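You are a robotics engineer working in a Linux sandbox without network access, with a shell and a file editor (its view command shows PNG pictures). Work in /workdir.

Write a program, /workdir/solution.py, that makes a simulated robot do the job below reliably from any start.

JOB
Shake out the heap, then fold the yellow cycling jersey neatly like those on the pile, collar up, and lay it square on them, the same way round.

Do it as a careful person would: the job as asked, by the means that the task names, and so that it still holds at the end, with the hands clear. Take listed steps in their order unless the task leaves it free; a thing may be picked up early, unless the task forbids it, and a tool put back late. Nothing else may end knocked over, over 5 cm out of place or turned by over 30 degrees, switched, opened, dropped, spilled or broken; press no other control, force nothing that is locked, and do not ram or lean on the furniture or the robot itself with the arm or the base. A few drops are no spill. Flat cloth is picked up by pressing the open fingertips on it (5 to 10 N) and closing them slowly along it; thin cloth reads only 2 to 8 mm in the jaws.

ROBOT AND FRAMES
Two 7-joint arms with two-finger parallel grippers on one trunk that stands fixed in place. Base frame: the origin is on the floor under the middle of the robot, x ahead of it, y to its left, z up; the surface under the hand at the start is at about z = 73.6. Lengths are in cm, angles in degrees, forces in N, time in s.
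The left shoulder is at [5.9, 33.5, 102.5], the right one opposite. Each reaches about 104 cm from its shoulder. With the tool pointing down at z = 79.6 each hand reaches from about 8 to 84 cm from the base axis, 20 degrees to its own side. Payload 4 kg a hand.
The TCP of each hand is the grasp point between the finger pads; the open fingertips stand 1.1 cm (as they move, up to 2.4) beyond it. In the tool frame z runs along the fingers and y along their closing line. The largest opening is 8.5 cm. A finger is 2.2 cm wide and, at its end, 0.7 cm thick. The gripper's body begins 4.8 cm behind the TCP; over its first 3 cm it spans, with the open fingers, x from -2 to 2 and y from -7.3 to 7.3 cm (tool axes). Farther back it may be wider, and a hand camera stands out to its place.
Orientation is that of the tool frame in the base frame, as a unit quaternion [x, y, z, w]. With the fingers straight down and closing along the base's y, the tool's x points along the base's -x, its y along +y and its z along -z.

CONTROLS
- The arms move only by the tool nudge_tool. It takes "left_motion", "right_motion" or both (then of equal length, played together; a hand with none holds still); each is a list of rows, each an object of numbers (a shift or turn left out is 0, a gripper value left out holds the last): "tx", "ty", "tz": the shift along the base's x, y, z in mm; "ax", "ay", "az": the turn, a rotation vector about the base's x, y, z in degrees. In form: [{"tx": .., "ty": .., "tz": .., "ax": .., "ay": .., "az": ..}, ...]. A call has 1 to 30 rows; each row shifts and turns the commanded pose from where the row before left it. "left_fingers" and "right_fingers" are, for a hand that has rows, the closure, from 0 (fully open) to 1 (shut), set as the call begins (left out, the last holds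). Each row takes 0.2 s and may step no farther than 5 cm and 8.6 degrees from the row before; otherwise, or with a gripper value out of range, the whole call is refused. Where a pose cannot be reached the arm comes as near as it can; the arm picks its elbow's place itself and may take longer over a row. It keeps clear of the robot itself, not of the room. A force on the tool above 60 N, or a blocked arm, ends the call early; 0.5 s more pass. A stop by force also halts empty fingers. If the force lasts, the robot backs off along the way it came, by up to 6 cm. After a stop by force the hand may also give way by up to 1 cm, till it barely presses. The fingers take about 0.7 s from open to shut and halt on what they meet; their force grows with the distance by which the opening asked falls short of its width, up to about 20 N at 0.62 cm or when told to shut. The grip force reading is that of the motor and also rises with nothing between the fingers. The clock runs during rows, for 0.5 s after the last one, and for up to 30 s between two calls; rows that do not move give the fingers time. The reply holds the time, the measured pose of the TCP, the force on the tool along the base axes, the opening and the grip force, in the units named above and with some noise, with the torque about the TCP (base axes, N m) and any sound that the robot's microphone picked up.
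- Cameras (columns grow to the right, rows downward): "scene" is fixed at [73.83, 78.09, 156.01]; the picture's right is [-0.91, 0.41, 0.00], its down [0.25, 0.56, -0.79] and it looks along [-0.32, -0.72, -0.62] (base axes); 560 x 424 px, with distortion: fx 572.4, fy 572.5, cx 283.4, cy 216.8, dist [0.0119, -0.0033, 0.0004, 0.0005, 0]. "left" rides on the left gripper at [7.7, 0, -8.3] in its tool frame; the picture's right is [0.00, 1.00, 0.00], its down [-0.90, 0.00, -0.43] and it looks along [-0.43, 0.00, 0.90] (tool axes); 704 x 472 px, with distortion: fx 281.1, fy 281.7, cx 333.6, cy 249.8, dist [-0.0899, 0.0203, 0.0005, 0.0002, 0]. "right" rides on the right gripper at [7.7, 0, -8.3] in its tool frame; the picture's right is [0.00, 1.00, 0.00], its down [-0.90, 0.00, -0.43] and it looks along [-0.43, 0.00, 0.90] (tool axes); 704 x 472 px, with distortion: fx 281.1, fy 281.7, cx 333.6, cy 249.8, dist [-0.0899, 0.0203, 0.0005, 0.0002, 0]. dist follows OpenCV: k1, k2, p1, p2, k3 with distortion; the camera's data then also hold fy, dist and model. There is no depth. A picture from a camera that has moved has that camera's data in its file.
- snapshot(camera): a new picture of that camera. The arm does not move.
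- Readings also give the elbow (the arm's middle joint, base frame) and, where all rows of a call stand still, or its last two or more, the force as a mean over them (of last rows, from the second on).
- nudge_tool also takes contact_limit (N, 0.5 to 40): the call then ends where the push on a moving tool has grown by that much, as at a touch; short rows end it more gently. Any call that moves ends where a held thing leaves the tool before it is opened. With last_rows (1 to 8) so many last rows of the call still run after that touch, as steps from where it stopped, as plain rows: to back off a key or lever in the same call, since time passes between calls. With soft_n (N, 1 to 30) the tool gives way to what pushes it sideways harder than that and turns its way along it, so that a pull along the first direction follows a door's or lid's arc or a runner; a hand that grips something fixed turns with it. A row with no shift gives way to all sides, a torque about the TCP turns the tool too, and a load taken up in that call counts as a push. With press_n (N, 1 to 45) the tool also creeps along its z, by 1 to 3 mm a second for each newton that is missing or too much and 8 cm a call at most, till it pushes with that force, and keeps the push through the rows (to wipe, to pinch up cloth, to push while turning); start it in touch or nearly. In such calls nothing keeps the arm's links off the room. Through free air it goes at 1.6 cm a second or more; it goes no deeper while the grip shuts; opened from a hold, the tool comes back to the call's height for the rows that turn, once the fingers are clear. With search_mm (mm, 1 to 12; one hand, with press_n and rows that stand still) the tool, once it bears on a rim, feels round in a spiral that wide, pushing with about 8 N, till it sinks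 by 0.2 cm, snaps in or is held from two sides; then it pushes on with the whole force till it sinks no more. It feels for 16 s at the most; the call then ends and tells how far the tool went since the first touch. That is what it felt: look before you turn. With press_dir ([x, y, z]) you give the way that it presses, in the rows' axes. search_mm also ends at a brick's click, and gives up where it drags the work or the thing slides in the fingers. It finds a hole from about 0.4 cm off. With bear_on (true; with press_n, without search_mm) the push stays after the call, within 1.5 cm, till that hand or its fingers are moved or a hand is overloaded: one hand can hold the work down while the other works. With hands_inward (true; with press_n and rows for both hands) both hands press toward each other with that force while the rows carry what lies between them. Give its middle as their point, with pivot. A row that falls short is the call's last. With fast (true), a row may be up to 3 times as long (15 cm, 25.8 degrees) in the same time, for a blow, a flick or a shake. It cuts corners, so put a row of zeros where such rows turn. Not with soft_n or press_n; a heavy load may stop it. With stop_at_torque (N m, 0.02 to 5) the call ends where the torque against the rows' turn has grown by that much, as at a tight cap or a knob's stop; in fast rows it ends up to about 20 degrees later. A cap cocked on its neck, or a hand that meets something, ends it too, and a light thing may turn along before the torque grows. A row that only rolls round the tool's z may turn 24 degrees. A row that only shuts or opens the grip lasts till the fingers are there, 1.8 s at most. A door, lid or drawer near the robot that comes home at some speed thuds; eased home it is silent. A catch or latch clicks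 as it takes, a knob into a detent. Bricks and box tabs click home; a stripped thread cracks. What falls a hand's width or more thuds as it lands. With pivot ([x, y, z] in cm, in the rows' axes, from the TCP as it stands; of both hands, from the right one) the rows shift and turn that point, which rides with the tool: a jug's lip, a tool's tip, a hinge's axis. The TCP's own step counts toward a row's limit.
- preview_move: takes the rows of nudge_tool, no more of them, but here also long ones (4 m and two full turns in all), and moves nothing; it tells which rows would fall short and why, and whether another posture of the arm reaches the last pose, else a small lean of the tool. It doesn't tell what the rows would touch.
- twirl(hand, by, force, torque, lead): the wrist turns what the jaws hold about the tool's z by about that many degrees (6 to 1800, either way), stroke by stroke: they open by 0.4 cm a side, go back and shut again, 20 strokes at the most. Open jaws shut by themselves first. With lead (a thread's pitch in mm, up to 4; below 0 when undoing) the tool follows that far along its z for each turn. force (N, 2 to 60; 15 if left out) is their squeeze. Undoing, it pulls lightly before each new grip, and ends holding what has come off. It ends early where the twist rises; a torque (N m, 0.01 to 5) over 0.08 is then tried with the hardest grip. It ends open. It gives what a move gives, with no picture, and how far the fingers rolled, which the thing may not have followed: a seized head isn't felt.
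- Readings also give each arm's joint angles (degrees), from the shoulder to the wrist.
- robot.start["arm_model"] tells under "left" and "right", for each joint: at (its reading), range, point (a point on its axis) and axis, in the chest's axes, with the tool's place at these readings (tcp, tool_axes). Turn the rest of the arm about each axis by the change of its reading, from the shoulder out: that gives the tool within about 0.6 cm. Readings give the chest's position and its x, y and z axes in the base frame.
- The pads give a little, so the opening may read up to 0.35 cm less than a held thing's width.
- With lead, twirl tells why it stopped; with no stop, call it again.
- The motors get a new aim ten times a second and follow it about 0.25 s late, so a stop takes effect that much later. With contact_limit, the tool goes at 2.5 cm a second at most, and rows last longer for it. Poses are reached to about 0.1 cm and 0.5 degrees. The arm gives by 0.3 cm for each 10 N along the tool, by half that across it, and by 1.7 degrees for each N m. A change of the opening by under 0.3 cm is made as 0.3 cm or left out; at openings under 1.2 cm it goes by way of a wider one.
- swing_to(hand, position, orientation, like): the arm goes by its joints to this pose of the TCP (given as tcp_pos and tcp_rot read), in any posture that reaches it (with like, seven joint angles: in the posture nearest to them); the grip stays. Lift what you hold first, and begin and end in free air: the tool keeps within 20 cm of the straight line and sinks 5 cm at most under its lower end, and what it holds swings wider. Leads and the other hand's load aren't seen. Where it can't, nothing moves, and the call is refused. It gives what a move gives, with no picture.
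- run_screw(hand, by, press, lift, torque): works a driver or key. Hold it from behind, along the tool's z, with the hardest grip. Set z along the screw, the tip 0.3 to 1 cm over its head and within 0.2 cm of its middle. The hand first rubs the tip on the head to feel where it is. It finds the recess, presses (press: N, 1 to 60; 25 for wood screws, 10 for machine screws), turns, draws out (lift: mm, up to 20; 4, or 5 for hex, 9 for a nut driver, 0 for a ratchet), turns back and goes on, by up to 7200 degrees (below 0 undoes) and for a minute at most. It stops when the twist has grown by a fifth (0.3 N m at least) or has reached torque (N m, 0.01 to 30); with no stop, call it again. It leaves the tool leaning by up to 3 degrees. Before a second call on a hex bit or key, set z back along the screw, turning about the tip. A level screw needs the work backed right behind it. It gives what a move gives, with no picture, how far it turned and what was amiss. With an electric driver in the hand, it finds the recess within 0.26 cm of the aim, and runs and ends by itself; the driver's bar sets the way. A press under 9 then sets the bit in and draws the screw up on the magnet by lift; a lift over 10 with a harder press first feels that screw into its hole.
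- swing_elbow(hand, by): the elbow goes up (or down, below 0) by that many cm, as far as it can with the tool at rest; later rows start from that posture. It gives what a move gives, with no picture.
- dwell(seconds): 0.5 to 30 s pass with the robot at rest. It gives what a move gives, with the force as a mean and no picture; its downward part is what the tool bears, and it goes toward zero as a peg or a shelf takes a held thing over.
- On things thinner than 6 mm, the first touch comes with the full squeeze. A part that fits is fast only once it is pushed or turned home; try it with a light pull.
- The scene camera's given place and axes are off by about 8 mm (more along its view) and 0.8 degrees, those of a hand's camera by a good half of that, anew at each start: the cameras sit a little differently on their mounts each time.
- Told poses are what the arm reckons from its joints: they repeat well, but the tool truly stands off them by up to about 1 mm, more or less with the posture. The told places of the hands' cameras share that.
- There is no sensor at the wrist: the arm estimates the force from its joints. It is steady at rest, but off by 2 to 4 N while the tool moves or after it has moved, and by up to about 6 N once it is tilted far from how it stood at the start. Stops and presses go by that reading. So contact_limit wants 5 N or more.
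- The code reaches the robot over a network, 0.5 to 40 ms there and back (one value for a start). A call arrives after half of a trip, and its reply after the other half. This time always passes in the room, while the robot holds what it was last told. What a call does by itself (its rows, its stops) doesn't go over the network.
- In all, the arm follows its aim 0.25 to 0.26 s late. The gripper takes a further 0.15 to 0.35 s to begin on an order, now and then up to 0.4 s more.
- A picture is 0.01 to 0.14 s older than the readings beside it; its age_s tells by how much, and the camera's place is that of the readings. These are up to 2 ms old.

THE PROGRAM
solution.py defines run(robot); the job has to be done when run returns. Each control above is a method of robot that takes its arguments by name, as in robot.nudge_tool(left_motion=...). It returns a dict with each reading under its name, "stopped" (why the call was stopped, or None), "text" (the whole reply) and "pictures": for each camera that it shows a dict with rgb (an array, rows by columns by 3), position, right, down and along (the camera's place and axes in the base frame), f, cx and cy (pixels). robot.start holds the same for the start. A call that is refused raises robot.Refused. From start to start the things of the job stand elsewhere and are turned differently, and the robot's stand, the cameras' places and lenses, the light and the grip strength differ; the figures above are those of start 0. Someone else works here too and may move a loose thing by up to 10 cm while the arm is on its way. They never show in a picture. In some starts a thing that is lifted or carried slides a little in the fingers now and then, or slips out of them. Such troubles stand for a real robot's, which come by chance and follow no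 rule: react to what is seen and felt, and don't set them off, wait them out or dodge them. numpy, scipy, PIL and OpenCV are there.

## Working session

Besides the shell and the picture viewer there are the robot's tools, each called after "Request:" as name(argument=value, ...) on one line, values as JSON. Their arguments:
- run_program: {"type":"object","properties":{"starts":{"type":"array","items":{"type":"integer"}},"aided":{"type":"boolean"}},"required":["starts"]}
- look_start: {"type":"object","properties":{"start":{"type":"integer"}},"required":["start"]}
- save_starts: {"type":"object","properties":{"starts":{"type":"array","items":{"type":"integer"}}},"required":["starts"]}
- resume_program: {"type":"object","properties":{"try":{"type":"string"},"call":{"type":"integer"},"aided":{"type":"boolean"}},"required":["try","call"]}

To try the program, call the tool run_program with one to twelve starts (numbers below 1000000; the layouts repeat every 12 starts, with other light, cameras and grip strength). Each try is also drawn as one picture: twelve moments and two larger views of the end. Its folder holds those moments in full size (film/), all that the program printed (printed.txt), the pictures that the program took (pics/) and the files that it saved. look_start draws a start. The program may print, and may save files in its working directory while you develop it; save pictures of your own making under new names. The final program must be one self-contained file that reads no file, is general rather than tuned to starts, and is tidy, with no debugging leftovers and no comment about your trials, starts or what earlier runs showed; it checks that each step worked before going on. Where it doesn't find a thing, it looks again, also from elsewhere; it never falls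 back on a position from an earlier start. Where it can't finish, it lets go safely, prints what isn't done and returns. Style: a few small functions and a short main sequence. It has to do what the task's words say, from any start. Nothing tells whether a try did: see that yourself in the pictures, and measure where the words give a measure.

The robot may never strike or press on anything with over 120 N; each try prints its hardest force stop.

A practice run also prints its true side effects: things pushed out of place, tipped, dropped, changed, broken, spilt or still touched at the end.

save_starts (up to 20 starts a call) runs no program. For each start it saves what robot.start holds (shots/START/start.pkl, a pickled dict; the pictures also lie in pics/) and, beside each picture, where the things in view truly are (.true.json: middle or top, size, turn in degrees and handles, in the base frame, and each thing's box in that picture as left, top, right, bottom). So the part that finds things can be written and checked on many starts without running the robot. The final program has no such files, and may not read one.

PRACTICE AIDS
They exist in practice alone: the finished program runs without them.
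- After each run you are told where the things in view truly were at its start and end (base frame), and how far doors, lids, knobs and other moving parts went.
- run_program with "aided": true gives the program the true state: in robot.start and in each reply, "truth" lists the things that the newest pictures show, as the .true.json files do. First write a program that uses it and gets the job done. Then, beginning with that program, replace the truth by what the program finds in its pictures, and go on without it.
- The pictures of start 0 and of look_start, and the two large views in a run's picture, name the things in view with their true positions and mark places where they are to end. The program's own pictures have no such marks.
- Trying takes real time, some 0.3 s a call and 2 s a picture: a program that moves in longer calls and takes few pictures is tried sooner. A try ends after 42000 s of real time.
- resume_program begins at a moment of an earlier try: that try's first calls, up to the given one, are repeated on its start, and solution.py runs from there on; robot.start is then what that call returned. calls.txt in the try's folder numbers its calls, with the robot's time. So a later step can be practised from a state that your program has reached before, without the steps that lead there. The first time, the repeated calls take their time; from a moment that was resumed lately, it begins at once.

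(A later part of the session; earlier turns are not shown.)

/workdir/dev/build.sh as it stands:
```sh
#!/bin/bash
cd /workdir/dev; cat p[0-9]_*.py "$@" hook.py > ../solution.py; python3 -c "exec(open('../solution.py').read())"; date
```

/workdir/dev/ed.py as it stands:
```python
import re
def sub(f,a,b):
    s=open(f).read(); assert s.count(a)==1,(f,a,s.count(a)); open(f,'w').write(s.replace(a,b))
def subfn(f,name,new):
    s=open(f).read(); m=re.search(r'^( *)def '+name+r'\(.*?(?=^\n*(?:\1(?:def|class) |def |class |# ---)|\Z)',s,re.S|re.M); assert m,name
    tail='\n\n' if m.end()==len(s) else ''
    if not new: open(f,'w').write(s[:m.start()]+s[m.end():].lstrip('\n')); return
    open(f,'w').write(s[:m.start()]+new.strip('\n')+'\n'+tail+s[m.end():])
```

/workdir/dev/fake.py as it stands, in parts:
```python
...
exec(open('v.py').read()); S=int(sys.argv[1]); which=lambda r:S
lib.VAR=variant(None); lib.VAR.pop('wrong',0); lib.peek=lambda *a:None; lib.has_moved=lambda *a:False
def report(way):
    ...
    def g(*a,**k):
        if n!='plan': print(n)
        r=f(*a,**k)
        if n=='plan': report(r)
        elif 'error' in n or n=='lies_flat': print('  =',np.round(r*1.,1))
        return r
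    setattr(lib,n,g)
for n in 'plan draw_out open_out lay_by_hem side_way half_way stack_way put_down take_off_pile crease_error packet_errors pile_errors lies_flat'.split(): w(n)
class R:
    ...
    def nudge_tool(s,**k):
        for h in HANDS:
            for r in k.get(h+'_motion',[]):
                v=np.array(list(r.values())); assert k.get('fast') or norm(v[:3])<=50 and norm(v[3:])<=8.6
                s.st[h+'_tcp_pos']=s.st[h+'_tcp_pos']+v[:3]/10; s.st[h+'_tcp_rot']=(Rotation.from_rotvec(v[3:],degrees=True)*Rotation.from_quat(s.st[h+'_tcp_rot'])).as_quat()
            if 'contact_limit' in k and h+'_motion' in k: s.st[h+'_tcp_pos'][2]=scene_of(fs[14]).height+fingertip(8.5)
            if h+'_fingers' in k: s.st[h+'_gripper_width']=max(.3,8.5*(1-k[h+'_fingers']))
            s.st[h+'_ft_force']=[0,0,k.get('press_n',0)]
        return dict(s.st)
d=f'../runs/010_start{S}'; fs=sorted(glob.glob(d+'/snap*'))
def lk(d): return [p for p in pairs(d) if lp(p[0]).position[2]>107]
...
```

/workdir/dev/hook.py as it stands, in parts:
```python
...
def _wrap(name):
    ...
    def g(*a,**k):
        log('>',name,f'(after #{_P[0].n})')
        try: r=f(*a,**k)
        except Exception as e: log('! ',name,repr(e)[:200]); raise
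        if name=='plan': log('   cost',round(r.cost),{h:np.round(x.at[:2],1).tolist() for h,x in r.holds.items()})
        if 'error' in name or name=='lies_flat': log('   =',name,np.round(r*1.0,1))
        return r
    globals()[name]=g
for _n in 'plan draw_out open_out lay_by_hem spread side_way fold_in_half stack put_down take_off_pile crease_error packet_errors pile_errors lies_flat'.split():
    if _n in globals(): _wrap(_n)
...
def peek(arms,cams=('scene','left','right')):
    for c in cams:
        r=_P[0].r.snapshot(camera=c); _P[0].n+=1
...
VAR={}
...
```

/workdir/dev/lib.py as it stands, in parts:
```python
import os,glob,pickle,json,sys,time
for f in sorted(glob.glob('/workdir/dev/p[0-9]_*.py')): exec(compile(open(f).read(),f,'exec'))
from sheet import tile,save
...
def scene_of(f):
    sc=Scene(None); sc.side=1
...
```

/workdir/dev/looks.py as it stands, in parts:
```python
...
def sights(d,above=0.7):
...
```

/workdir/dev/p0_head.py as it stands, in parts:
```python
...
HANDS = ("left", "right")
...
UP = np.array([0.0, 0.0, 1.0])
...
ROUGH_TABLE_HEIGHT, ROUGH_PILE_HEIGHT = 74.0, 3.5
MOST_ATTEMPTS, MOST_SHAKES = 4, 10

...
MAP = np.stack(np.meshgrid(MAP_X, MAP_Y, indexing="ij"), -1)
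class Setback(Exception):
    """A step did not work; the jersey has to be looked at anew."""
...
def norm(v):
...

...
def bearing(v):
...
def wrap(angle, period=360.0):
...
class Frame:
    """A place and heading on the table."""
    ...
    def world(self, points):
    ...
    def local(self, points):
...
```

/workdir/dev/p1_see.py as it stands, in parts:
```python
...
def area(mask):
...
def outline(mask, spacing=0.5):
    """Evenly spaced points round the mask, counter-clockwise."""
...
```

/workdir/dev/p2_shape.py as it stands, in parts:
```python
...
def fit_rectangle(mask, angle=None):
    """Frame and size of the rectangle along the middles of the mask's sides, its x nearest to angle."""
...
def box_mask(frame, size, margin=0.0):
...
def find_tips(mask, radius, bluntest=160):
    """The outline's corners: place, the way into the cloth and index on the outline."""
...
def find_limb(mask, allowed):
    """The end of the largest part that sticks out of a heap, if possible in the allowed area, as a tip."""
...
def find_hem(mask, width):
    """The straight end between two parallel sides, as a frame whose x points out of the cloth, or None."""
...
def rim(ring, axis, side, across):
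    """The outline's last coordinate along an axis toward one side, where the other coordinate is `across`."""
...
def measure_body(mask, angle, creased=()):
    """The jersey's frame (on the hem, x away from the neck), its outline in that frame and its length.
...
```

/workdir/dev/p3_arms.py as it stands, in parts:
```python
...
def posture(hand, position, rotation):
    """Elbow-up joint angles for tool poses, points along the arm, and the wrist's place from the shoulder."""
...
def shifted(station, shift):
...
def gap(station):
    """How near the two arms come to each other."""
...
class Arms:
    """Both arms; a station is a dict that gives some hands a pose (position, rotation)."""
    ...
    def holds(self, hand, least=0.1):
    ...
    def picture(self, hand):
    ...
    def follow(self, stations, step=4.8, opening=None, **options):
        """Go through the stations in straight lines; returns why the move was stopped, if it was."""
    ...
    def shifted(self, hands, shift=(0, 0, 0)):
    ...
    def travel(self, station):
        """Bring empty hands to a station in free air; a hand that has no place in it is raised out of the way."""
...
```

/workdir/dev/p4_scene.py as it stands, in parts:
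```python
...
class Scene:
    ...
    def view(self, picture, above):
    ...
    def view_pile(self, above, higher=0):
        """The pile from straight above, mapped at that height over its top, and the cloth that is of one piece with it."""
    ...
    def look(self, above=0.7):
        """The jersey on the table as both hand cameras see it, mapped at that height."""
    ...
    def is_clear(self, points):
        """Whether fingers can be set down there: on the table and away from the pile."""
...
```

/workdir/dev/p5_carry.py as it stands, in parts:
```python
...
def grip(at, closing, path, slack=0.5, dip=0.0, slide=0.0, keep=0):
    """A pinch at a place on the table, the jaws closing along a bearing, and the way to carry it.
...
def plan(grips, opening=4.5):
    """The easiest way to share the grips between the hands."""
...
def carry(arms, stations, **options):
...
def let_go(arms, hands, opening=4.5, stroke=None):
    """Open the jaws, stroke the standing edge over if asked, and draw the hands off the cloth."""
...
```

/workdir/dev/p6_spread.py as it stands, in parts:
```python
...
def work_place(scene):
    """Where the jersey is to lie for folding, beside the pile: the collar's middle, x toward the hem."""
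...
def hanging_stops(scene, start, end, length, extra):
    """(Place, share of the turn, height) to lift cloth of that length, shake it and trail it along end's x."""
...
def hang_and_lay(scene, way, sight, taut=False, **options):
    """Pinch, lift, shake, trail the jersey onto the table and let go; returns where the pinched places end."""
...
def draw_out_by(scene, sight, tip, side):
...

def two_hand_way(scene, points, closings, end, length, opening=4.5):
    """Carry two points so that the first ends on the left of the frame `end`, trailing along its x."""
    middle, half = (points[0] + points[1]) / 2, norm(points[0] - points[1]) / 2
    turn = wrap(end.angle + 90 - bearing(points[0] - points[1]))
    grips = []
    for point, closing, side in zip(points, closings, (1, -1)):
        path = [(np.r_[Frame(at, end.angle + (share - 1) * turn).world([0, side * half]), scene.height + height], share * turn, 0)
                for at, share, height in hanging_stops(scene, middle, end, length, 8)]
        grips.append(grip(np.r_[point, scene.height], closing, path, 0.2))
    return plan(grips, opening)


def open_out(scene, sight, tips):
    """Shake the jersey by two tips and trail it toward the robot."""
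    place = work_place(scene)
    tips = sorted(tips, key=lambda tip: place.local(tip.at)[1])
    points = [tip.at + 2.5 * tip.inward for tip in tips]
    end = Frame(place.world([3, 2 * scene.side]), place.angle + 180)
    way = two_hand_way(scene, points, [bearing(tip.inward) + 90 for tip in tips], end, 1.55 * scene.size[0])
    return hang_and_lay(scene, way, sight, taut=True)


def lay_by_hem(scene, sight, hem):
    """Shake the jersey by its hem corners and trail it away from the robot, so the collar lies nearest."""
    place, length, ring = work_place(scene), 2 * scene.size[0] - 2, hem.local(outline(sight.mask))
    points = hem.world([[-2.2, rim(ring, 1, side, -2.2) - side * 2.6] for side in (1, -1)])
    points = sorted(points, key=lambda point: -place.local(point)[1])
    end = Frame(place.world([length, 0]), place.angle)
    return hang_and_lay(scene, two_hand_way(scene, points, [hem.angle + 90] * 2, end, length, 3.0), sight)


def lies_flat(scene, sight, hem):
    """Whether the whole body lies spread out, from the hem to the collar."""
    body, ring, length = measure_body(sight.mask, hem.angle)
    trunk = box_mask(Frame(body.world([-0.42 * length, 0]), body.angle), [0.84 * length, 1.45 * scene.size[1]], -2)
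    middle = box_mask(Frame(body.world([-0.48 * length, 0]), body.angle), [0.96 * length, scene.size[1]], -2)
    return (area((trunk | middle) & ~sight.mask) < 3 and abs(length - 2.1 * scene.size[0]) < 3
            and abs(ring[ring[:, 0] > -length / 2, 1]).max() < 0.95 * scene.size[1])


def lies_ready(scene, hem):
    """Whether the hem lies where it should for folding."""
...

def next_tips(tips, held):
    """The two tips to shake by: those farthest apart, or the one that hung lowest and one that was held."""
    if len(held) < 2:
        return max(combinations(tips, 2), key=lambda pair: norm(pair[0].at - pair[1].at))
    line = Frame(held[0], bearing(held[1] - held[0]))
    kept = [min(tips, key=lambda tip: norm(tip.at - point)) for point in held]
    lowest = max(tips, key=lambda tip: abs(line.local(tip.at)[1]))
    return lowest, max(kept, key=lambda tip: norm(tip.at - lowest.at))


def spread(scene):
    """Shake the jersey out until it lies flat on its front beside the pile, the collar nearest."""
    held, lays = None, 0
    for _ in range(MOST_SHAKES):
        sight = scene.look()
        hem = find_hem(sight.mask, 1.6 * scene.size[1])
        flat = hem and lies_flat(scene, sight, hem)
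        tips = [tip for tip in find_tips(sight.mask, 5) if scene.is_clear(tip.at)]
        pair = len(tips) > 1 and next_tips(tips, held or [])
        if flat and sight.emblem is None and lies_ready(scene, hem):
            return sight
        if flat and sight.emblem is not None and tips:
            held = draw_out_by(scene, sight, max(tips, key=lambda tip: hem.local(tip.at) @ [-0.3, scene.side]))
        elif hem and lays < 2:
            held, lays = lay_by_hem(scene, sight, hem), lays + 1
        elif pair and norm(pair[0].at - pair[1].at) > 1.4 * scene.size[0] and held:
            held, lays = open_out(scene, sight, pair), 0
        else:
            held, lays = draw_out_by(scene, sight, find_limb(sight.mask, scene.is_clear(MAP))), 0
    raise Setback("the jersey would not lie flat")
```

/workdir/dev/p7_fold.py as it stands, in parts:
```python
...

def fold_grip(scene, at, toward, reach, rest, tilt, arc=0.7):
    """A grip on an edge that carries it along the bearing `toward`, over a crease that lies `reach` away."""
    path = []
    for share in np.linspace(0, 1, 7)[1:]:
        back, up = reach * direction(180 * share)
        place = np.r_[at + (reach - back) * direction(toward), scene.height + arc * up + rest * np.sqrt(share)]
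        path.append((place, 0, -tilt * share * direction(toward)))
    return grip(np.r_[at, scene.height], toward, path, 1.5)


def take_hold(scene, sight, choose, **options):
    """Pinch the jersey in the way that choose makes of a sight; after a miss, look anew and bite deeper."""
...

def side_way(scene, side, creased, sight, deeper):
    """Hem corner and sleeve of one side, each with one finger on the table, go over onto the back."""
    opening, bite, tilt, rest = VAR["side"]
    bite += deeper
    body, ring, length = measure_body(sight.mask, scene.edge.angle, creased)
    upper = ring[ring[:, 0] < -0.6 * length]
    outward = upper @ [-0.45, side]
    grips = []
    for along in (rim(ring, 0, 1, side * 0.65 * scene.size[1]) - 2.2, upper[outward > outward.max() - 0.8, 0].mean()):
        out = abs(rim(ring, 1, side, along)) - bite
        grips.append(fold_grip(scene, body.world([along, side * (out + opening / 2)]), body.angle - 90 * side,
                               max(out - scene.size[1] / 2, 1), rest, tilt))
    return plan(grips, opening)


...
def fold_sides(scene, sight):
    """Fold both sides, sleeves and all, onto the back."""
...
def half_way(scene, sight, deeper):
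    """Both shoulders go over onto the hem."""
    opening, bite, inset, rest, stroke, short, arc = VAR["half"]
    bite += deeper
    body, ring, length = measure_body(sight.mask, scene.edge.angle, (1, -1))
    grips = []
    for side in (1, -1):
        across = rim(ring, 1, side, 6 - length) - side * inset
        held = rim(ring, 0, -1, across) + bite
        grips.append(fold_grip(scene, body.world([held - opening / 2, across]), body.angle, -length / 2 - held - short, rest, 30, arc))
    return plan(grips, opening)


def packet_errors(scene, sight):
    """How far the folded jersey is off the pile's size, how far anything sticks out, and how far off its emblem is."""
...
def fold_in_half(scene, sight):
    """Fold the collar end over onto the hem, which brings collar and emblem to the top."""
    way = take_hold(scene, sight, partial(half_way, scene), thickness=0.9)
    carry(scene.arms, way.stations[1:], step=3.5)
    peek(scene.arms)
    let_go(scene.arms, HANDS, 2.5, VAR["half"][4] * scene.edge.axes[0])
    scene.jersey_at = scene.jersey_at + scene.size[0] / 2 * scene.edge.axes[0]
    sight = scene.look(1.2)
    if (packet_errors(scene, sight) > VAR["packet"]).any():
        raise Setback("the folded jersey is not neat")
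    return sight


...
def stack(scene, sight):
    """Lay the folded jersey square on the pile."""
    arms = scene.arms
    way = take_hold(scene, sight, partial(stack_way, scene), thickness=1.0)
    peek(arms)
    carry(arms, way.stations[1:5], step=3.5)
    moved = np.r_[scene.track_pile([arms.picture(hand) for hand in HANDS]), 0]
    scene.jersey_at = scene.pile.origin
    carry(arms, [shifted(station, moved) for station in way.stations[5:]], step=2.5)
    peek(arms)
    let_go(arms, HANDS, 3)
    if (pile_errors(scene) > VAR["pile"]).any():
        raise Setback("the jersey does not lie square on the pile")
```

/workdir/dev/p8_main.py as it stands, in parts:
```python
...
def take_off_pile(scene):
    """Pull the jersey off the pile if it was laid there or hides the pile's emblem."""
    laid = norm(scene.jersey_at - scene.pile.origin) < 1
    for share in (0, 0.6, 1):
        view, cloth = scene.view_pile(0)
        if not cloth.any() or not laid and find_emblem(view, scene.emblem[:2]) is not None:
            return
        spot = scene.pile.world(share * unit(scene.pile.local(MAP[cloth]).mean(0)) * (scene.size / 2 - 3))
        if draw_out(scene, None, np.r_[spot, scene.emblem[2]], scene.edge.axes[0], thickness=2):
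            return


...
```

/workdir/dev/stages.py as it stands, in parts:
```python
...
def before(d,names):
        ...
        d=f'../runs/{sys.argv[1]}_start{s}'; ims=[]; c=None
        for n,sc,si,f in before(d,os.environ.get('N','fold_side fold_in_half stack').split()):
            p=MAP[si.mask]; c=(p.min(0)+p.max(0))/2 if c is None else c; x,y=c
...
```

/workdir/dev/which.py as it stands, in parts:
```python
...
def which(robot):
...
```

```bash
cd /workdir/dev; cat > /tmp/e.py <<'E'
import sys; sys.path.insert(0,'/workdir/dev')
from ed import *
subfn('p6_spread.py','lies_flat','''
def lies_flat(scene, sight, hem):
    """Whether the whole body lies spread out, from the collar to both corners of the hem."""
    body, ring, length = measure_body(sight.mask, hem.angle)
    trunk = box_mask(Frame(body.world([-0.42 * length, 0]), body.angle), [0.84 * length, 1.45 * scene.size[1]], -2)
    middle = box_mask(Frame(body.world([-0.48 * length, 0]), body.angle), [0.96 * length, scene.size[1]], -2)
    end, waist = (rim(ring, 1, 1, along) - rim(ring, 1, -1, along) for along in (-2, -0.4 * length))
    return (area((trunk | middle) & ~sight.mask) < 3 and abs(length - 2.1 * scene.size[0]) < 3 and waist - end < 3.2
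            and abs(ring[ring[:, 0] > -length / 2, 1]).max() < 0.95 * scene.size[1])
''')
subfn('p6_spread.py','next_tips','''
def sleeve_tip(tips, hem, side):
    return max(tips, key=lambda tip: hem.local(tip.at) @ [-0.3, side])


def nearest_tip(tips, point):
    return min(tips, key=lambda tip: norm(tip.at - point))


def both_sleeves(tips, held):
    """After a shake by a sleeve and a hem corner, the other sleeve hung lowest, nearer to that corner."""
    line = Frame(held[0], bearing(held[1] - held[0]))
    lowest = max(tips, key=lambda tip: abs(line.local(tip.at)[1]))
    return lowest, max((nearest_tip(tips, point) for point in held), key=lambda tip: norm(tip.at - lowest.at))


def shake_again(scene, sight, hem, flat, last, held):
    """Shake the jersey by what the last shake has brought out; returns by what, and where that now lies."""
    tips = [tip for tip in find_tips(sight.mask, 5) if scene.is_clear(tip.at)]
    if tips and flat and sight.emblem is not None:
        return "one end", draw_out_by(scene, sight, sleeve_tip(tips, hem, scene.side), -scene.side)
    if flat or hem and last in ("both ends", "sleeves"):
        return "hem", lay_by_hem(scene, sight, hem)
    if len(tips) > 1 and last:
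        ends = max(combinations(tips, 2), key=lambda pair: norm(pair[0].at - pair[1].at))
        pair = (ends if last == "one end" else both_sleeves(tips, held) if last == "both ends"
                else hem and [sleeve_tip(tips, hem, side) for side in (1, -1)])
        if pair and norm(pair[0].at - pair[1].at) > 1.6 * scene.size[0]:
            return "both ends" if last == "one end" else "sleeves", open_out(scene, sight, pair)
        tip = nearest_tip(tips, held[0]) if last == "sleeves" else max(tips, key=lambda tip: norm(tip.at - held[0]))
        return "one end", draw_out_by(scene, sight, tip, np.sign(work_place(scene).local(tip.at)[1]))
    return "one end", draw_out_by(scene, sight, find_limb(sight.mask, scene.is_clear(MAP)), -scene.side)
''')
subfn('p6_spread.py','spread','''
def spread(scene):
    """Shake the jersey out until it lies flat on its front beside the pile, the collar nearest."""
    last, held, missed = None, None, False
    for shakes_left in range(MOST_SHAKES, -1, -1):
        sight = scene.look()
        hem = find_hem(sight.mask, 1.6 * scene.size[1])
        flat = hem and lies_flat(scene, sight, hem)
        if flat and sight.emblem is None and lies_ready(scene, hem):
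            return sight
        if shakes_left:
            by, places = shake_again(scene, sight, hem, flat, last, held)
            last, held = (by, places) if places else (None if missed else last, held)
            missed = not places
    raise Setback("the jersey would not lie flat")
''')
subfn('p6_spread.py','open_out','''
def open_out(scene, sight, tips):
    """Shake the jersey by two tips and trail it toward the robot."""
    place = work_place(scene)
    end = Frame(place.world([3, 2 * scene.side]), place.angle + 180)
    points, closings = [tip.at + 2.5 * tip.inward for tip in tips], [bearing(tip.inward) + 90 for tip in tips]
    return hang_and_lay(scene, two_hand_way(scene, points, closings, end, 1.55 * scene.size[0]), sight, taut=True)
''')
subfn('p6_spread.py','two_hand_way','''
def two_hand_way(scene, points, closings, end, length, opening=4.5):
    """Carry two points with the least turn to either side of the frame `end`, trailing along its x."""
    middle = Frame((points[0] + points[1]) / 2, 0)
    turn = wrap(end.angle + 90 - bearing(points[0] - points[1]), 180)
    grips = []
    for point, closing in zip(points, closings):
        path = [(np.r_[Frame(at, share * turn).world(middle.local(point)), scene.height + height], share * turn, 0)
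                for at, share, height in hanging_stops(scene, middle.origin, end, length, 8)]
        grips.append(grip(np.r_[point, scene.height], closing, path, 0.2))
    return plan(grips, opening)
''')
sub('p6_spread.py','''    points = sorted(points, key=lambda point: -place.local(point)[1])
''','')
sub('p8_main.py','scene.edge.axes[0], thickness=2)','scene.edge.axes[0], -scene.side, thickness=2)')
# folds
sub('p7_fold.py','def fold_grip(scene, at, toward, reach, rest, tilt, arc=0.7):','def fold_grip(scene, at, toward, reach, rest, tilt, arc=0.7, slack=1.5, **options):')
sub('p7_fold.py','toward, path, 1.5)','toward, path, slack, **options)')
subfn('p7_fold.py','side_way','''
def side_way(scene, side, creased, sight, deeper):
    """Hem corner and sleeve of one side, each with one finger on the table, go over onto the back."""
    body, ring, length = measure_body(sight.mask, scene.edge.angle, creased)
    hem = rim(ring, 0, 1, side * 0.65 * scene.size[1]) - 2.2
    grips = []
    for along, inset, spare, arc, slack, keep in ((hem, 0.3, 2.5, 0.7, 1.5, 0), (-0.72 * length, *VAR["sleeve"][side < 0])):
        out = abs(rim(ring, 1, side, along)) - inset - deeper
        grips.append(fold_grip(scene, body.world([along, side * out]), body.angle - 90 * side,
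                               max(out - spare - scene.size[1] / 2, 1), 2.4, 50, arc, slack, keep=keep))
    return plan(grips, 4.0)
''')
sub('p7_fold.py','opening, bite, inset, rest, stroke, short, arc = VAR["half"]','opening, bite, inset, dip = VAR["half"]')
sub('p7_fold.py','-length / 2 - held - short, rest, 30, arc))','0.5 - length / 2 - held, 2.6, 30, 0.6, dip=dip))')
sub('p7_fold.py','VAR["half"][4] * scene','4 * scene')
sub('p7_fold.py','partial(half_way, scene), thickness=0.9)','partial(half_way, scene), thickness=0.9, least=0.19)')
subfn('p7_fold.py','stack_way','''
def stack_way(scene, kind, sight, deeper):
    """The folded jersey is lifted by both sides of its collar end, hangs, and is trailed onto the pile."""
    opening, outside, depth, dip, slide = kind
    give, roll = 0.3, 35
    packet, size = fit_rectangle(sight.mask, scene.edge.angle)
    ring, along, reach = packet.local(outline(sight.mask)), size[0] / 2 - depth, size[0] - depth
    turn, top, grips = wrap(scene.pile.angle - packet.angle), scene.emblem[2] + 1.0, []
    for side in (1, -1):
        across = rim(ring, 1, side, along) - side * (opening / 2 * np.cos(np.radians(dip)) - outside + deeper)
        held = across - (give + slide) * side
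        path = [(np.r_[packet.world([along - back * reach, held]), level + up * reach], 0, np.array([lean, -side * dip]) @ packet.axes)
                for back, up, level, lean in ((0.33, 0.42, scene.height, 0), (0.5, 0.85, scene.height, 25), (0.7, 1.3, top, 25))]
        path += [(np.r_[scene.pile.world([along + 0.3 - back * reach, held]), top + up * reach], turn,
                  np.array([25 * min(up, 1), -side * max(roll * (1.1 - 2 * up), dip)]) @ scene.pile.axes)
                 for back, up in ((1.1, 1.3), (1.1, 1.02), (0.85, 0.87), (0.5, 0.74), (0.2, 0.47), (0.05, 0.22), (0, 0.06))]
        grips.append(grip(np.r_[packet.world([along, across]), scene.height], packet.angle - 90 * side, path, 1.5, dip, slide))
    return plan(grips, opening)


def left_behind(scene, way):
    """How much cloth still lies on the table where each hand has lifted a corner."""
    areas = []
    for hand, hold in way.holds.items():
        corner = Frame(hold.at[:2] + 2.5 * scene.edge.axes[0], scene.edge.angle)
        areas.append(area(scene.view(scene.arms.picture(hand), 0.3).cloth & box_mask(corner, [3, 5])))
    return np.array(areas)


def lift_packet(scene, sight):
    """Lift the collar end of the folded jersey, with all its layers."""
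    for trial, kind in enumerate(VAR["stack"]):
        way = take_hold(scene, sight, partial(stack_way, scene, kind), thickness=1.0)
        peek(scene.arms)
        carry(scene.arms, way.stations[1:2], step=2.5)
        peek(scene.arms)
        if left_behind(scene, way).max() < 3 and trial >= VAR["trials"] or trial == len(VAR["stack"]) - 1:
            return way
        carry(scene.arms, [shifted(way.stations[0], 1.2 * UP)], step=2.5)
        let_go(scene.arms, HANDS, 3)
        sight = scene.look(1.2)
        packet_errors(scene, sight)
    raise Setback("the folded jersey could not be lifted whole")
''')
sub('p7_fold.py','''    way = take_hold(scene, sight, partial(stack_way, scene), thickness=1.0)
    peek(arms)
    carry(arms, way.stations[1:5], step=3.5)''','''    way = lift_packet(scene, sight)
    carry(arms, way.stations[2:5], step=3.5)''')
sub('hook.py',"pile_errors lies_flat'","pile_errors lies_flat left_behind pull_taut stack_way'")
sub('hook.py',"name=='lies_flat'","name in('lies_flat','left_behind')")
E
python3 /tmp/e.py; cat > v.py <<'E'
def variant(robot):
    w=which(robot); order=[0,3,4,5,6,8,12,15,16,17,18,20]; i=order.index(w) if w in order else 0
    A,B,C=(0.3,1.8,1.25,1.5,0),(1.4,1.0,1.25,0.1,0),(0.6,1.8,0.7,1.5,1)
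    K=[(6,0.8,3.8,10,0),(4,1.0,3.8,16,1.5),(5,1.0,3.8,28,1.5),(7.5,0.6,4.0,0,0),(4.5,0.5,2.8,6,0)]
    return dict(attempts=1,crease=3.5,packet=[9,9,99],pile=[9,99],taut=(5,[1.5,2.5][i%2]),
      sleeve=([A,B,C,A,B,C,B,C,A,B,C,A][i],[A,(0.3,1.8,0.7,1.5,0)][i//3%2]),
      half=[(3.6,3.8,1.7,0),(4,4.4,2.2,0),(4.2,3.2,1.9,8)][(i+i//3)%3],
      stack=[K[(i+j*(1+i//5))%5] for j in range(4)],trials=2)
def after(scene):
    a=scene.arms
    if norm(scene.jersey_at-scene.pile.origin)>1: return
    for x,y in ((-0.42,0.38),(0.0,0.33)):
        way=plan([grip(np.r_[scene.pile.world(scene.size*[x,s*y]),scene.emblem[2]+1.5],scene.pile.angle,[(np.r_[scene.pile.world(scene.size*[x,s*y]),scene.emblem[2]+8],0,0)],1.5) for s in (1,-1)],2.0)
        st=way.stations[0]
        if x<0: a.travel(shifted(st,9*UP))
        a.follow([shifted(st,h*UP) for h in (7,3,1.5)],opening=2.0)
        a.follow([a.shifted(HANDS)]*7,press_n=8,press_dir=[0,0,-1])
        a.follow([a.shifted(HANDS,8*UP)]); peek(a)
    scene.view_pile(0)
E
sed -i 's/lib.VAR.pop(.wrong.,0); //; s/lib.has_moved=lambda \*a:False/lib.has_moved=lambda *a:False; lib.left_behind=lambda *a:np.zeros(2); lib.VAR["trials"]=0/' fake.py; sed -i 's/^MOST_ATTEMPTS, MOST_SHAKES = 4, 10/MOST_ATTEMPTS, MOST_SHAKES = 4, 7/' p0_head.py
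sed -i "s/if 'contact_limit' in k and h+'_motion' in k:/if k.get('contact_limit')==6 and h+'_motion' in k:/" fake.py;  time python3 fake.py 12
```

```text
draw_out
  cost 22 {'left': [55.5, 20.0]} gap 
      l [56, 20, 76] z=[0, 0] yaw=-107 d=52 |
      l [46, -4, 77] z=[0, 0] yaw=-89 d=55 |
open_out
  cost 51 {'left': [37.3, 33.7], 'right': [46.0, -5.3]} gap [28, 29, 30, 32, 30, 32, 29, 29]
      l [37, 34, 76] z=[-2, 5] yaw=-69 d=33 | r [46, -5, 76] z=[0, 0] yaw=108 d=49 |
      l [32, 39, 77] z=[-12, 0] yaw=-80 d=33 | r [32, -1, 77] z=[0, 0] yaw=96 d=42 |
open_out
  cost 42 {'left': [60.9, 24.9], 'right': [28.2, -0.6]} gap [33, 33, 37, 42, 38, 38, 38, 38]
      l [61, 25, 76] z=[0, 0] yaw=26 d=56 | r [28, -1, 76] z=[0, 0] yaw=-11 d=40 |
      l [32, 39, 77] z=[-12, 0] yaw=80 d=34 | r [32, -2, 77] z=[0, 0] yaw=42 d=42 |
lies_flat
  = 0.0
lay_by_hem
  cost 15 {'left': [61.6, 30.1], 'right': [56.7, 0.9]} gap [30, 30, 31, 32, 30, 30, 30, 32]
      l [62, 30, 76] z=[0, 0] yaw=-9 d=56 | r [57, 1, 76] z=[0, 0] yaw=-9 d=62 |
      l [72, 32, 77] z=[0, 0] yaw=1 d=66 | r [72, 2, 77] z=[12, 12] yaw=0 d=67 |
lies_flat
  = 1.0
side_way
  cost 33 {'left': [71.4, 33.2], 'right': [39.0, 33.9]} gap [13, 14, 15, 15, 15, 19, 18]
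      l [71, 33, 76] z=[0, 0] yaw=4 d=66 | r [39, 34, 76] z=[4, 14] yaw=74 d=67 |
      l [71, 24, 77] z=[11, 42] yaw=-2 d=68 | r [40, 16, 78] z=[-5, 42] yaw=64 d=46 |
crease_error
  = 4.4
Setback: a side is not folded straight
put_down
Not done: the jersey does not lie neatly folded on the pile; every attempt had a setback
real	0m20.100s
user	0m19.711s
sys	0m0.578s
```

```bash
cd /workdir/dev; sed -i 's/lib.VAR\["trials"\]=0/lib.VAR.update(trials=0,crease=9)/' fake.py; python3 fake.py 12 | tail -22 > ../tmp/f.txt & cat > t10.py <<'E'
from lib import *
import lib
from looks import sights
exec(open('v.py').read()); which=lambda r:0; lib.VAR=variant(None)
def hl(scene,way,sight,**k):
    print('   cost',round(way.cost),'span',[round(norm(a.at-b.at)) for a,b in combinations(way.holds.values(),2)],end=' ')
    return [way.stations[-1][h][0][:2] for h in way.hands]
lib.hang_and_lay=hl
for s in range(24,36):
    last=held=None; print('\n',s,end=' ')
    for i,(sc,si,f) in zip(range(4),sights(f'../runs/014_start{s}')):
        hem=find_hem(si.mask,1.6*sc.size[1]); flat=hem and lies_flat(sc,si,hem)
        last,held=shake_again(sc,si,hem,flat,last,held); print(last,end=';')
E
python3 t10.py; wait; cat ../tmp/f.txt
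```

```text
 24    cost 26 span [] one end;   cost 49 span [44] both ends;   cost 51 span [42] sleeves;   cost 33 span [30] hem;
 25    cost 19 span [] one end;   cost 45 span [41] both ends;   cost 45 span [37] sleeves;   cost 13 span [29] hem;
 26    cost 36 span [] one end;   cost 64 span [42] both ends;   cost 82 span [39] sleeves;   cost 62 span [30] hem;
 27    cost 29 span [] one end;   cost 57 span [38] both ends;   cost 57 span [41] sleeves;   cost 43 span [26] hem;
 28    cost 21 span [] one end;   cost 54 span [42] both ends;   cost 48 span [41] sleeves;   cost 28 span [30] hem;
 29    cost 28 span [] one end;   cost 54 span [40] both ends;   cost 66 span [41] sleeves;   cost 40 span [30] hem;
 30    cost 29 span [] one end;   cost 56 span [41] both ends;   cost 54 span [44] sleeves;   cost 30 span [29] hem;
 31    cost 17 span [] one end;   cost 42 span [39] both ends;   cost 54 span [36] sleeves;   cost 14 span [29] hem;
 32    cost 24 span [] one end;   cost 42 span [39] both ends;   cost 44 span [38] sleeves;   cost 35 span [] one end;
 33    cost 22 span [] one end;   cost 42 span [43] both ends;   cost 58 span [43] sleeves;   cost 15 span [29] hem;
 34    cost 22 span [] one end;   cost 45 span [43] both ends;   cost 22 span [] one end;   cost 74 span [48] both ends;
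 35    cost 22 span [] one end;   cost 40 span [38] both ends;   cost 53 span [37] sleeves;   cost 17 span [] one end;lay_by_hem
  cost 15 {'left': [61.6, 30.1], 'right': [56.7, 0.9]} gap [30, 30, 31, 32, 30, 30, 30, 32]
      l [62, 30, 76] z=[0, 0] yaw=-9 d=56 | r [57, 1, 76] z=[0, 0] yaw=-9 d=62 |
      l [72, 32, 77] z=[0, 0] yaw=1 d=66 | r [72, 2, 77] z=[12, 12] yaw=0 d=67 |
lies_flat
  = 1.0
side_way
  cost 33 {'left': [71.4, 33.2], 'right': [39.0, 33.9]} gap [13, 14, 15, 15, 15, 19, 18]
      l [71, 33, 76] z=[0, 0] yaw=4 d=66 | r [39, 34, 76] z=[4, 14] yaw=74 d=67 |
      l [71, 24, 77] z=[11, 42] yaw=-2 d=68 | r [40, 16, 78] z=[-5, 42] yaw=64 d=46 |
crease_error
  = 4.4
side_way
  cost 61 {'left': [72.6, 5.2], 'right': [57.8, 4.5]} gap [13, 13, 13, 13, 13, 14, 13]
      l [73, 5, 76] z=[10, 1] yaw=5 d=68 | r [58, 4, 76] z=[28, 2] yaw=5 d=52 |
      l [72, 9, 78] z=[5, -42] yaw=6 d=64 | r [57, 7, 78] z=[17, -23] yaw=8 d=68 |
crease_error
  = 4.7
half_way
  cost 46 {'left': [51.3, 23.2], 'right': [51.8, 5.8]} gap [17, 17, 17, 18, 21, 20, 20]
      l [51, 23, 76] z=[8, 1] yaw=94 d=42 | r [52, 6, 76] z=[8, 1] yaw=-86 d=57 |
      l [69, 24, 79] z=[-6, 0] yaw=94 d=67 | r [70, 7, 78] z=[12, 12] yaw=-85 d=67 |
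```

```bash
cd /workdir/dev; cat > /tmp/e.py <<'E'
import sys; sys.path.insert(0,'/workdir/dev')
from ed import *
subfn('p6_spread.py','nearest_tip','''
def held_tip(tips, point, other):
    """The tip that was laid down at one point while the other hand was at the other."""
    return min(tips, key=lambda tip: norm(tip.at - point) - norm(tip.at - other))
''')
sub('p6_spread.py','max((nearest_tip(tips, point) for point in held), key','max(held_tip(tips, *held), held_tip(tips, *held[::-1]), key')
sub('p6_spread.py','nearest_tip(tips, held[0])','held_tip(tips, *held)')
sub('p6_spread.py','> 1.6 * scene.size[0]','> 1.5 * scene.size[0]')
E
python3 /tmp/e.py; python3 t10.py > ../tmp/f.txt & cat > t11.py <<'E'
from lib import *
import lib
from stages import before
exec(open('v.py').read())
def report(way):
    print('  cost',round(way.cost),'gap',min(round(gap(s)) for s in way.stations),end='')
    for st in (way.stations[0],way.stations[-1]):
        print('  ',*[f"{h[0]} {p.round(1).tolist()} z={(r.apply(UP)[:2]*57).round().astype(int).tolist()} y={round(bearing(r.apply([1,0,0])))} d={norm(posture(h,p,r)[2][0]):.0f} |" for h,(p,r) in st.items()],end='')
    print()
for s,w in ((24,0),(27,3),(28,4),(29,5),(30,6)):
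    which=lambda r:w; lib.VAR=variant(None); print(s); k=0
    for n,sc,si,f in before(f'../runs/014_start{s}','side_way fold_in_half stack'.split()):
        if n=='side_way': report(side_way(sc,1-2*k,[1][:k],si,0)); k+=1
        if n=='fold_in_half': report(half_way(sc,si,0))
        if n=='stack':
            for kind in lib.VAR['stack']: report(stack_way(sc,kind,si,0))
E
python3 t11.py; wait; cat ../tmp/f.txt
```

```text
24
  cost 101 gap 13   l [72.7, 35.9, 75.8] z=[0, 0] y=2 d=67 | r [38.4, 39.4, 75.7] z=[43, 18] y=22 d=65 |   l [72.5, 27.6, 77.5] z=[11, 42] y=-3 d=67 | r [40.2, 19.9, 77.5] z=[0, 42] y=15 d=46 |
27
  cost 97 gap 13   l [79.7, 45.7, 76.6] z=[15, 0] y=-1 d=67 | r [46.5, 48.1, 76.5] z=[22, 38] y=59 d=68 |   l [78.8, 37.7, 78.1] z=[16, 42] y=-8 d=67 | r [46.8, 32.2, 78.2] z=[0, 42] y=48 d=59 |
  cost 48 gap 13   l [77.1, 16.9, 76.5] z=[10, 0] y=3 d=68 | r [47.1, 7.5, 76.4] z=[0, 0] y=3 d=58 |   l [76.4, 22.4, 78.2] z=[11, -42] y=7 d=66 | r [45.6, 28.3, 78.9] z=[12, 6] y=2 d=68 |
  cost 65 gap 13   l [36.7, 38.0, 76.5] z=[0, -10] y=90 d=33 | r [37.1, 20.4, 76.4] z=[0, 0] y=90 d=63 |   l [73.7, 37.9, 79.2] z=[0, 6] y=90 d=68 | r [72.4, 19.6, 78.8] z=[23, 23] y=95 d=68 |
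  cost 70 gap 21   l [76.0, 40.6, 77.1] z=[7, -15] y=7 d=68 | r [77.7, 19.0, 77.3] z=[35, 16] y=-7 d=69 |   l [56.3, 0.5, 82.0] z=[0, -34] y=-4 d=53 | r [54.5, -19.0, 82.0] z=[6, 33] y=-6 d=46 |
  cost 63 gap 24   l [76.1, 40.7, 77.6] z=[13, -25] y=11 d=67 | r [78.0, 18.8, 77.8] z=[30, 25] y=-12 d=68 |   l [56.2, 0.2, 82.0] z=[0, -34] y=-4 d=53 | r [54.5, -18.8, 82.0] z=[6, 33] y=-6 d=46 |
  cost 97 gap 15   l [76.2, 37.7, 75.7] z=[5, 1] y=6 d=68 | r [77.2, 21.6, 75.9] z=[46, 5] y=6 d=70 |   l [56.0, -0.3, 82.0] z=[0, -34] y=-4 d=53 | r [54.3, -18.5, 81.9] z=[6, 33] y=-6 d=46 |
  cost 91 gap 20   l [77.2, 39.5, 76.7] z=[10, -5] y=7 d=66 | r [77.9, 20.6, 76.6] z=[46, 8] y=-2 d=69 |   l [57.3, 1.1, 82.0] z=[0, -34] y=-4 d=54 | r [55.5, -19.5, 82.0] z=[6, 33] y=-6 d=47 |
28
  cost 104 gap 14   l [67.7, 38.0, 75.6] z=[0, 0] y=6 d=62 | r [33.5, 38.4, 75.7] z=[33, 24] y=36 d=60 |   l [68.6, 28.0, 77.5] z=[0, 38] y=5 d=68 | r [35.4, 18.4, 77.2] z=[21, 41] y=23 d=35 |
  cost 27 gap 13   l [71.0, 5.8, 75.6] z=[5, 1] y=11 d=69 | r [39.9, -1.2, 75.6] z=[0, 0] y=11 d=47 |   l [68.2, 19.6, 77.3] z=[11, -42] y=12 d=58 | r [36.7, 15.1, 77.9] z=[6, -23] y=11 d=67 |
  cost 162 gap 13   l [23.3, 23.0, 75.9] z=[-12, -45] y=-121 d=29 | r [26.3, 6.7, 75.9] z=[8, 1] y=100 d=43 |   l [66.3, 30.1, 78.2] z=[-12, -17] y=-109 d=67 | r [67.5, 13.1, 78.1] z=[6, 23] y=102 d=68 |
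29
  cost 138 gap 13   l [76.1, 41.4, 77.0] z=[5, 0] y=1 d=68 | r [42.7, 46.5, 77.0] z=[33, 28] y=41 d=67 |   l [75.7, 33.7, 78.6] z=[11, 42] y=-4 d=68 | r [43.7, 25.9, 78.7] z=[0, 42] y=30 d=53 |
  cost 44 gap 13   l [76.3, 10.8, 77.1] z=[15, 2] y=6 d=67 | r [45.7, 3.6, 76.9] z=[0, 0] y=6 d=55 |   l [74.8, 23.9, 78.5] z=[5, -46] y=6 d=68 | r [42.8, 24.2, 79.4] z=[18, -6] y=7 d=67 |
  cost 101 gap 13   l [32.4, 30.6, 76.9] z=[0, 0] y=95 d=27 | r [34.4, 15.4, 77.1] z=[-2, 19] y=95 d=48 |   l [72.3, 33.9, 79.7] z=[0, 0] y=95 d=67 | r [72.2, 17.2, 79.2] z=[17, 28] y=100 d=67 |
30
  cost 82 gap 13   l [83.6, 32.3, 76.1] z=[19, -2] y=-7 d=67 | r [51.0, 37.7, 76.1] z=[24, 22] y=43 d=67 |   l [81.3, 22.2, 77.7] z=[27, 32] y=-16 d=67 | r [49.2, 20.8, 77.6] z=[5, 42] y=32 d=51 |
  cost 66 gap 13   l [79.6, 1.0, 76.1] z=[24, 0] y=0 d=69 | r [48.0, -2.9, 75.9] z=[5, 0] y=0 d=50 |   l [79.2, 14.0, 77.6] z=[11, -42] y=4 d=68 | r [47.9, 18.3, 78.4] z=[6, -6] y=0 d=68 |
  cost 99 gap 13   l [36.9, 26.4, 76.2] z=[8, -5] y=88 d=27 | r [37.2, 10.2, 76.3] z=[8, 10] y=90 d=47 |   l [78.2, 25.3, 78.6] z=[12, 0] y=88 d=67 | r [76.7, 8.0, 78.3] z=[17, 23] y=92 d=68 |
  cost 68 gap 19   l [80.4, 25.5, 76.2] z=[14, -7] y=-2 d=67 | r [78.8, 7.3, 76.3] z=[33, 3] y=-7 d=68 |   l [65.0, -15.3, 81.4] z=[0, -34] y=-15 d=67 | r [59.2, -34.2, 81.5] z=[11, 28] y=-19 d=50 |
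  cost 59 gap 19   l [79.4, 25.2, 76.2] z=[9, -10] y=-2 d=69 | r [78.2, 7.8, 76.4] z=[29, 7] y=-9 d=68 |   l [64.1, -15.2, 81.2] z=[-5, -38] y=-15 d=67 | r [58.4, -33.3, 81.4] z=[11, 28] y=-19 d=49 |
  cost 53 gap 20   l [79.4, 26.7, 76.6] z=[9, -16] y=-1 d=69 | r [78.1, 6.3, 76.8] z=[25, 13] y=-11 d=67 |   l [64.0, -15.5, 81.2] z=[-5, -38] y=-15 d=67 | r [58.5, -33.1, 81.4] z=[11, 28] y=-19 d=49 |
  cost 49 gap 23   l [79.5, 26.9, 77.1] z=[13, -27] y=4 d=67 | r [78.3, 6.2, 77.1] z=[16, 25] y=-10 d=69 |   l [63.9, -15.8, 81.2] z=[-5, -38] y=-15 d=67 | r [58.6, -32.8, 81.4] z=[11, 28] y=-19 d=49 |

 24    cost 26 span [] one end;   cost 49 span [44] both ends;   cost 51 span [42] sleeves;   cost 33 span [30] hem;
 25    cost 19 span [] one end;   cost 45 span [41] both ends;   cost 45 span [37] sleeves;   cost 13 span [29] hem;
 26    cost 36 span [] one end;   cost 64 span [42] both ends;   cost 82 span [39] sleeves;   cost 62 span [30] hem;
 27    cost 29 span [] one end;   cost 57 span [38] both ends;   cost 57 span [41] sleeves;   cost 43 span [26] hem;
 28    cost 21 span [] one end;   cost 54 span [42] both ends;   cost 48 span [41] sleeves;   cost 28 span [30] hem;
 29    cost 28 span [] one end;   cost 54 span [40] both ends;   cost 65 span [42] sleeves;   cost 40 span [30] hem;
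 30    cost 29 span [] one end;   cost 56 span [41] both ends;   cost 54 span [44] sleeves;   cost 30 span [29] hem;
 31    cost 17 span [] one end;   cost 42 span [39] both ends;   cost 54 span [36] sleeves;   cost 14 span [29] hem;
 32    cost 24 span [] one end;   cost 42 span [39] both ends;   cost 44 span [40] sleeves;   cost 35 span [] one end;
 33    cost 22 span [] one end;   cost 42 span [43] both ends;   cost 58 span [43] sleeves;   cost 15 span [29] hem;
 34    cost 22 span [] one end;   cost 45 span [43] both ends;   cost 22 span [] one end;   cost 74 span [48] both ends;
 35    cost 22 span [] one end;   cost 40 span [38] both ends;   cost 54 span [36] sleeves;   cost 17 span [] one end;
```

```bash
cd /workdir/dev; sed 's/range(24,36)/[34]/; s/last,held=shake_again/print(held,[(t.at.round().tolist(),bool(sc.is_clear(t.at))) for t in find_tips(si.mask,5)]); last,held=shake_again/' t10.py > t10b.py; python3 t10b.py
```

```text
 34 None [([61.0, -2.0], True), ([54.0, 4.0], True), ([48.0, 3.0], True), ([41.0, -5.0], True), ([50.0, -15.0], True), ([63.0, -15.0], True)]
   cost 22 span [] one end;[array([ 45.44188844, -12.37729172])] [([42.0, 32.0], True), ([33.0, 21.0], True), ([39.0, -15.0], True), ([43.0, -16.0], True), ([52.0, -5.0], True), ([53.0, 6.0], True)]
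   cost 45 span [43] both ends;[array([33.11164854, 32.51721584]), array([ 31.484818  , -10.55460778])] [([55.0, 19.0], True), ([47.0, 21.0], True), ([27.0, 36.0], True), ([21.0, -12.0], True), ([39.0, -12.0], True), ([48.0, -4.0], True)]
   cost 22 span [] one end;[array([ 45.44188844, -12.37729172])] [([61.0, 24.0], True), ([28.0, 35.0], True), ([27.0, -13.0], True), ([56.0, -9.0], True)]
   cost 74 span [48] both ends;
```

```bash
cd /workdir/dev; python3 - <<'E'
from ed import *
sub('p6_spread.py','max(held_tip(tips, *held), held_tip(tips, *held[::-1]), key=lambda tip: norm(tip.at - lowest.at))','held_tip(tips, max(held, key=lambda point: norm(point - lowest.at)), lowest.at)')
sub('p6_spread.py','The tip that was laid down at one point while the other hand was at the other.','The tip that was laid down at a point, on its far side from the other point.')
E
python3 t10.py | cut -c1-150 & cat > t12.py <<'E'
# dry run from the folds on, with run 014's pictures
import sys; sys.argv=['x','31']
src=open('fake.py').read().split("d=f'../runs/010")[0].replace("lib.left_behind=lambda *a:np.zeros(2); ","")
exec(src)
fs=sorted(glob.glob('../runs/014_start31/snap*')); g=lambda *n:[f for k in n for f in fs if f'snap{k:03d}' in f]
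r=R(g(109,110,128,129,148,149,169,170,174,175,169,170,183,184,183,184,193,193,193,193))
sc=scene_of(g(110)[0]); sc.arms=Arms(r); lib.VAR['stack']=lib.VAR['stack'][:2]
si=sc.look(); si=fold_sides(sc,si); si=fold_in_half(sc,si); stack(sc,si); peek=lambda a:0; after(sc); print('ok')
E
python3 t12.py | tail -14 | cut -c1-150; wait; ./build.sh which.py v.py
```

```text
  = [0.5 0.7 0.4]
stack_way
  cost 19 {'left': [65.4, 11.1], 'right': [67.1, -6.0]} gap [21, 21, 20, 20, 16, 15, 22, 22, 22, 26, 30]
      l [65, 11, 77] z=[1, -10] yaw=6 d=62 | r [67, -6, 77] z=[-1, 10] yaw=6 d=66 |
      l [53, -40, 82] z=[5, -42] yaw=-5 d=68 | r [50, -60, 82] z=[6, 33] yaw=-10 d=61 |
packet_errors
  = [0.5 0.7 0.4]
stack_way
  cost 19 {'left': [65.3, 12.3], 'right': [67.3, -7.2]} gap [25, 22, 21, 21, 16, 17, 22, 23, 23, 26, 29]
      l [65, 13, 78] z=[2, -16] yaw=6 d=60 | r [67, -8, 78] z=[-2, 16] yaw=6 d=65 |
      l [53, -41, 82] z=[5, -42] yaw=-5 d=68 | r [50, -60, 82] z=[6, 33] yaw=-10 d=61 |
pile_errors
  = [1.4 0.8]
ok

 24    cost 26 span [] one end;   cost 49 span [44] both ends;   cost 51 span [42] sleeves;   cost 33 span [30] hem;
 25    cost 19 span [] one end;   cost 45 span [41] both ends;   cost 45 span [37] sleeves;   cost 13 span [29] hem;
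 26    cost 36 span [] one end;   cost 64 span [42] both ends;   cost 82 span [39] sleeves;   cost 62 span [30] hem;
 27    cost 29 span [] one end;   cost 57 span [38] both ends;   cost 57 span [41] sleeves;   cost 43 span [26] hem;
 28    cost 21 span [] one end;   cost 54 span [42] both ends;   cost 48 span [41] sleeves;   cost 28 span [30] hem;
 29    cost 28 span [] one end;   cost 54 span [40] both ends;   cost 66 span [41] sleeves;   cost 40 span [30] hem;
 30    cost 29 span [] one end;   cost 56 span [41] both ends;   cost 54 span [44] sleeves;   cost 30 span [29] hem;
 31    cost 17 span [] one end;   cost 42 span [39] both ends;   cost 54 span [36] sleeves;   cost 14 span [29] hem;
 32    cost 24 span [] one end;   cost 42 span [39] both ends;   cost 44 span [38] sleeves;   cost 35 span [] one end;
 33    cost 22 span [] one end;   cost 42 span [43] both ends;   cost 70 span [46] sleeves;   cost 15 span [29] hem;
 34    cost 22 span [] one end;   cost 45 span [43] both ends;   cost 54 span [42] sleeves;   cost 13 span [30] hem;
 35    cost 22 span [] one end;   cost 40 span [38] both ends;   cost 53 span [37] sleeves;   cost 17 span [] one end;
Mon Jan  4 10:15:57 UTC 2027
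```

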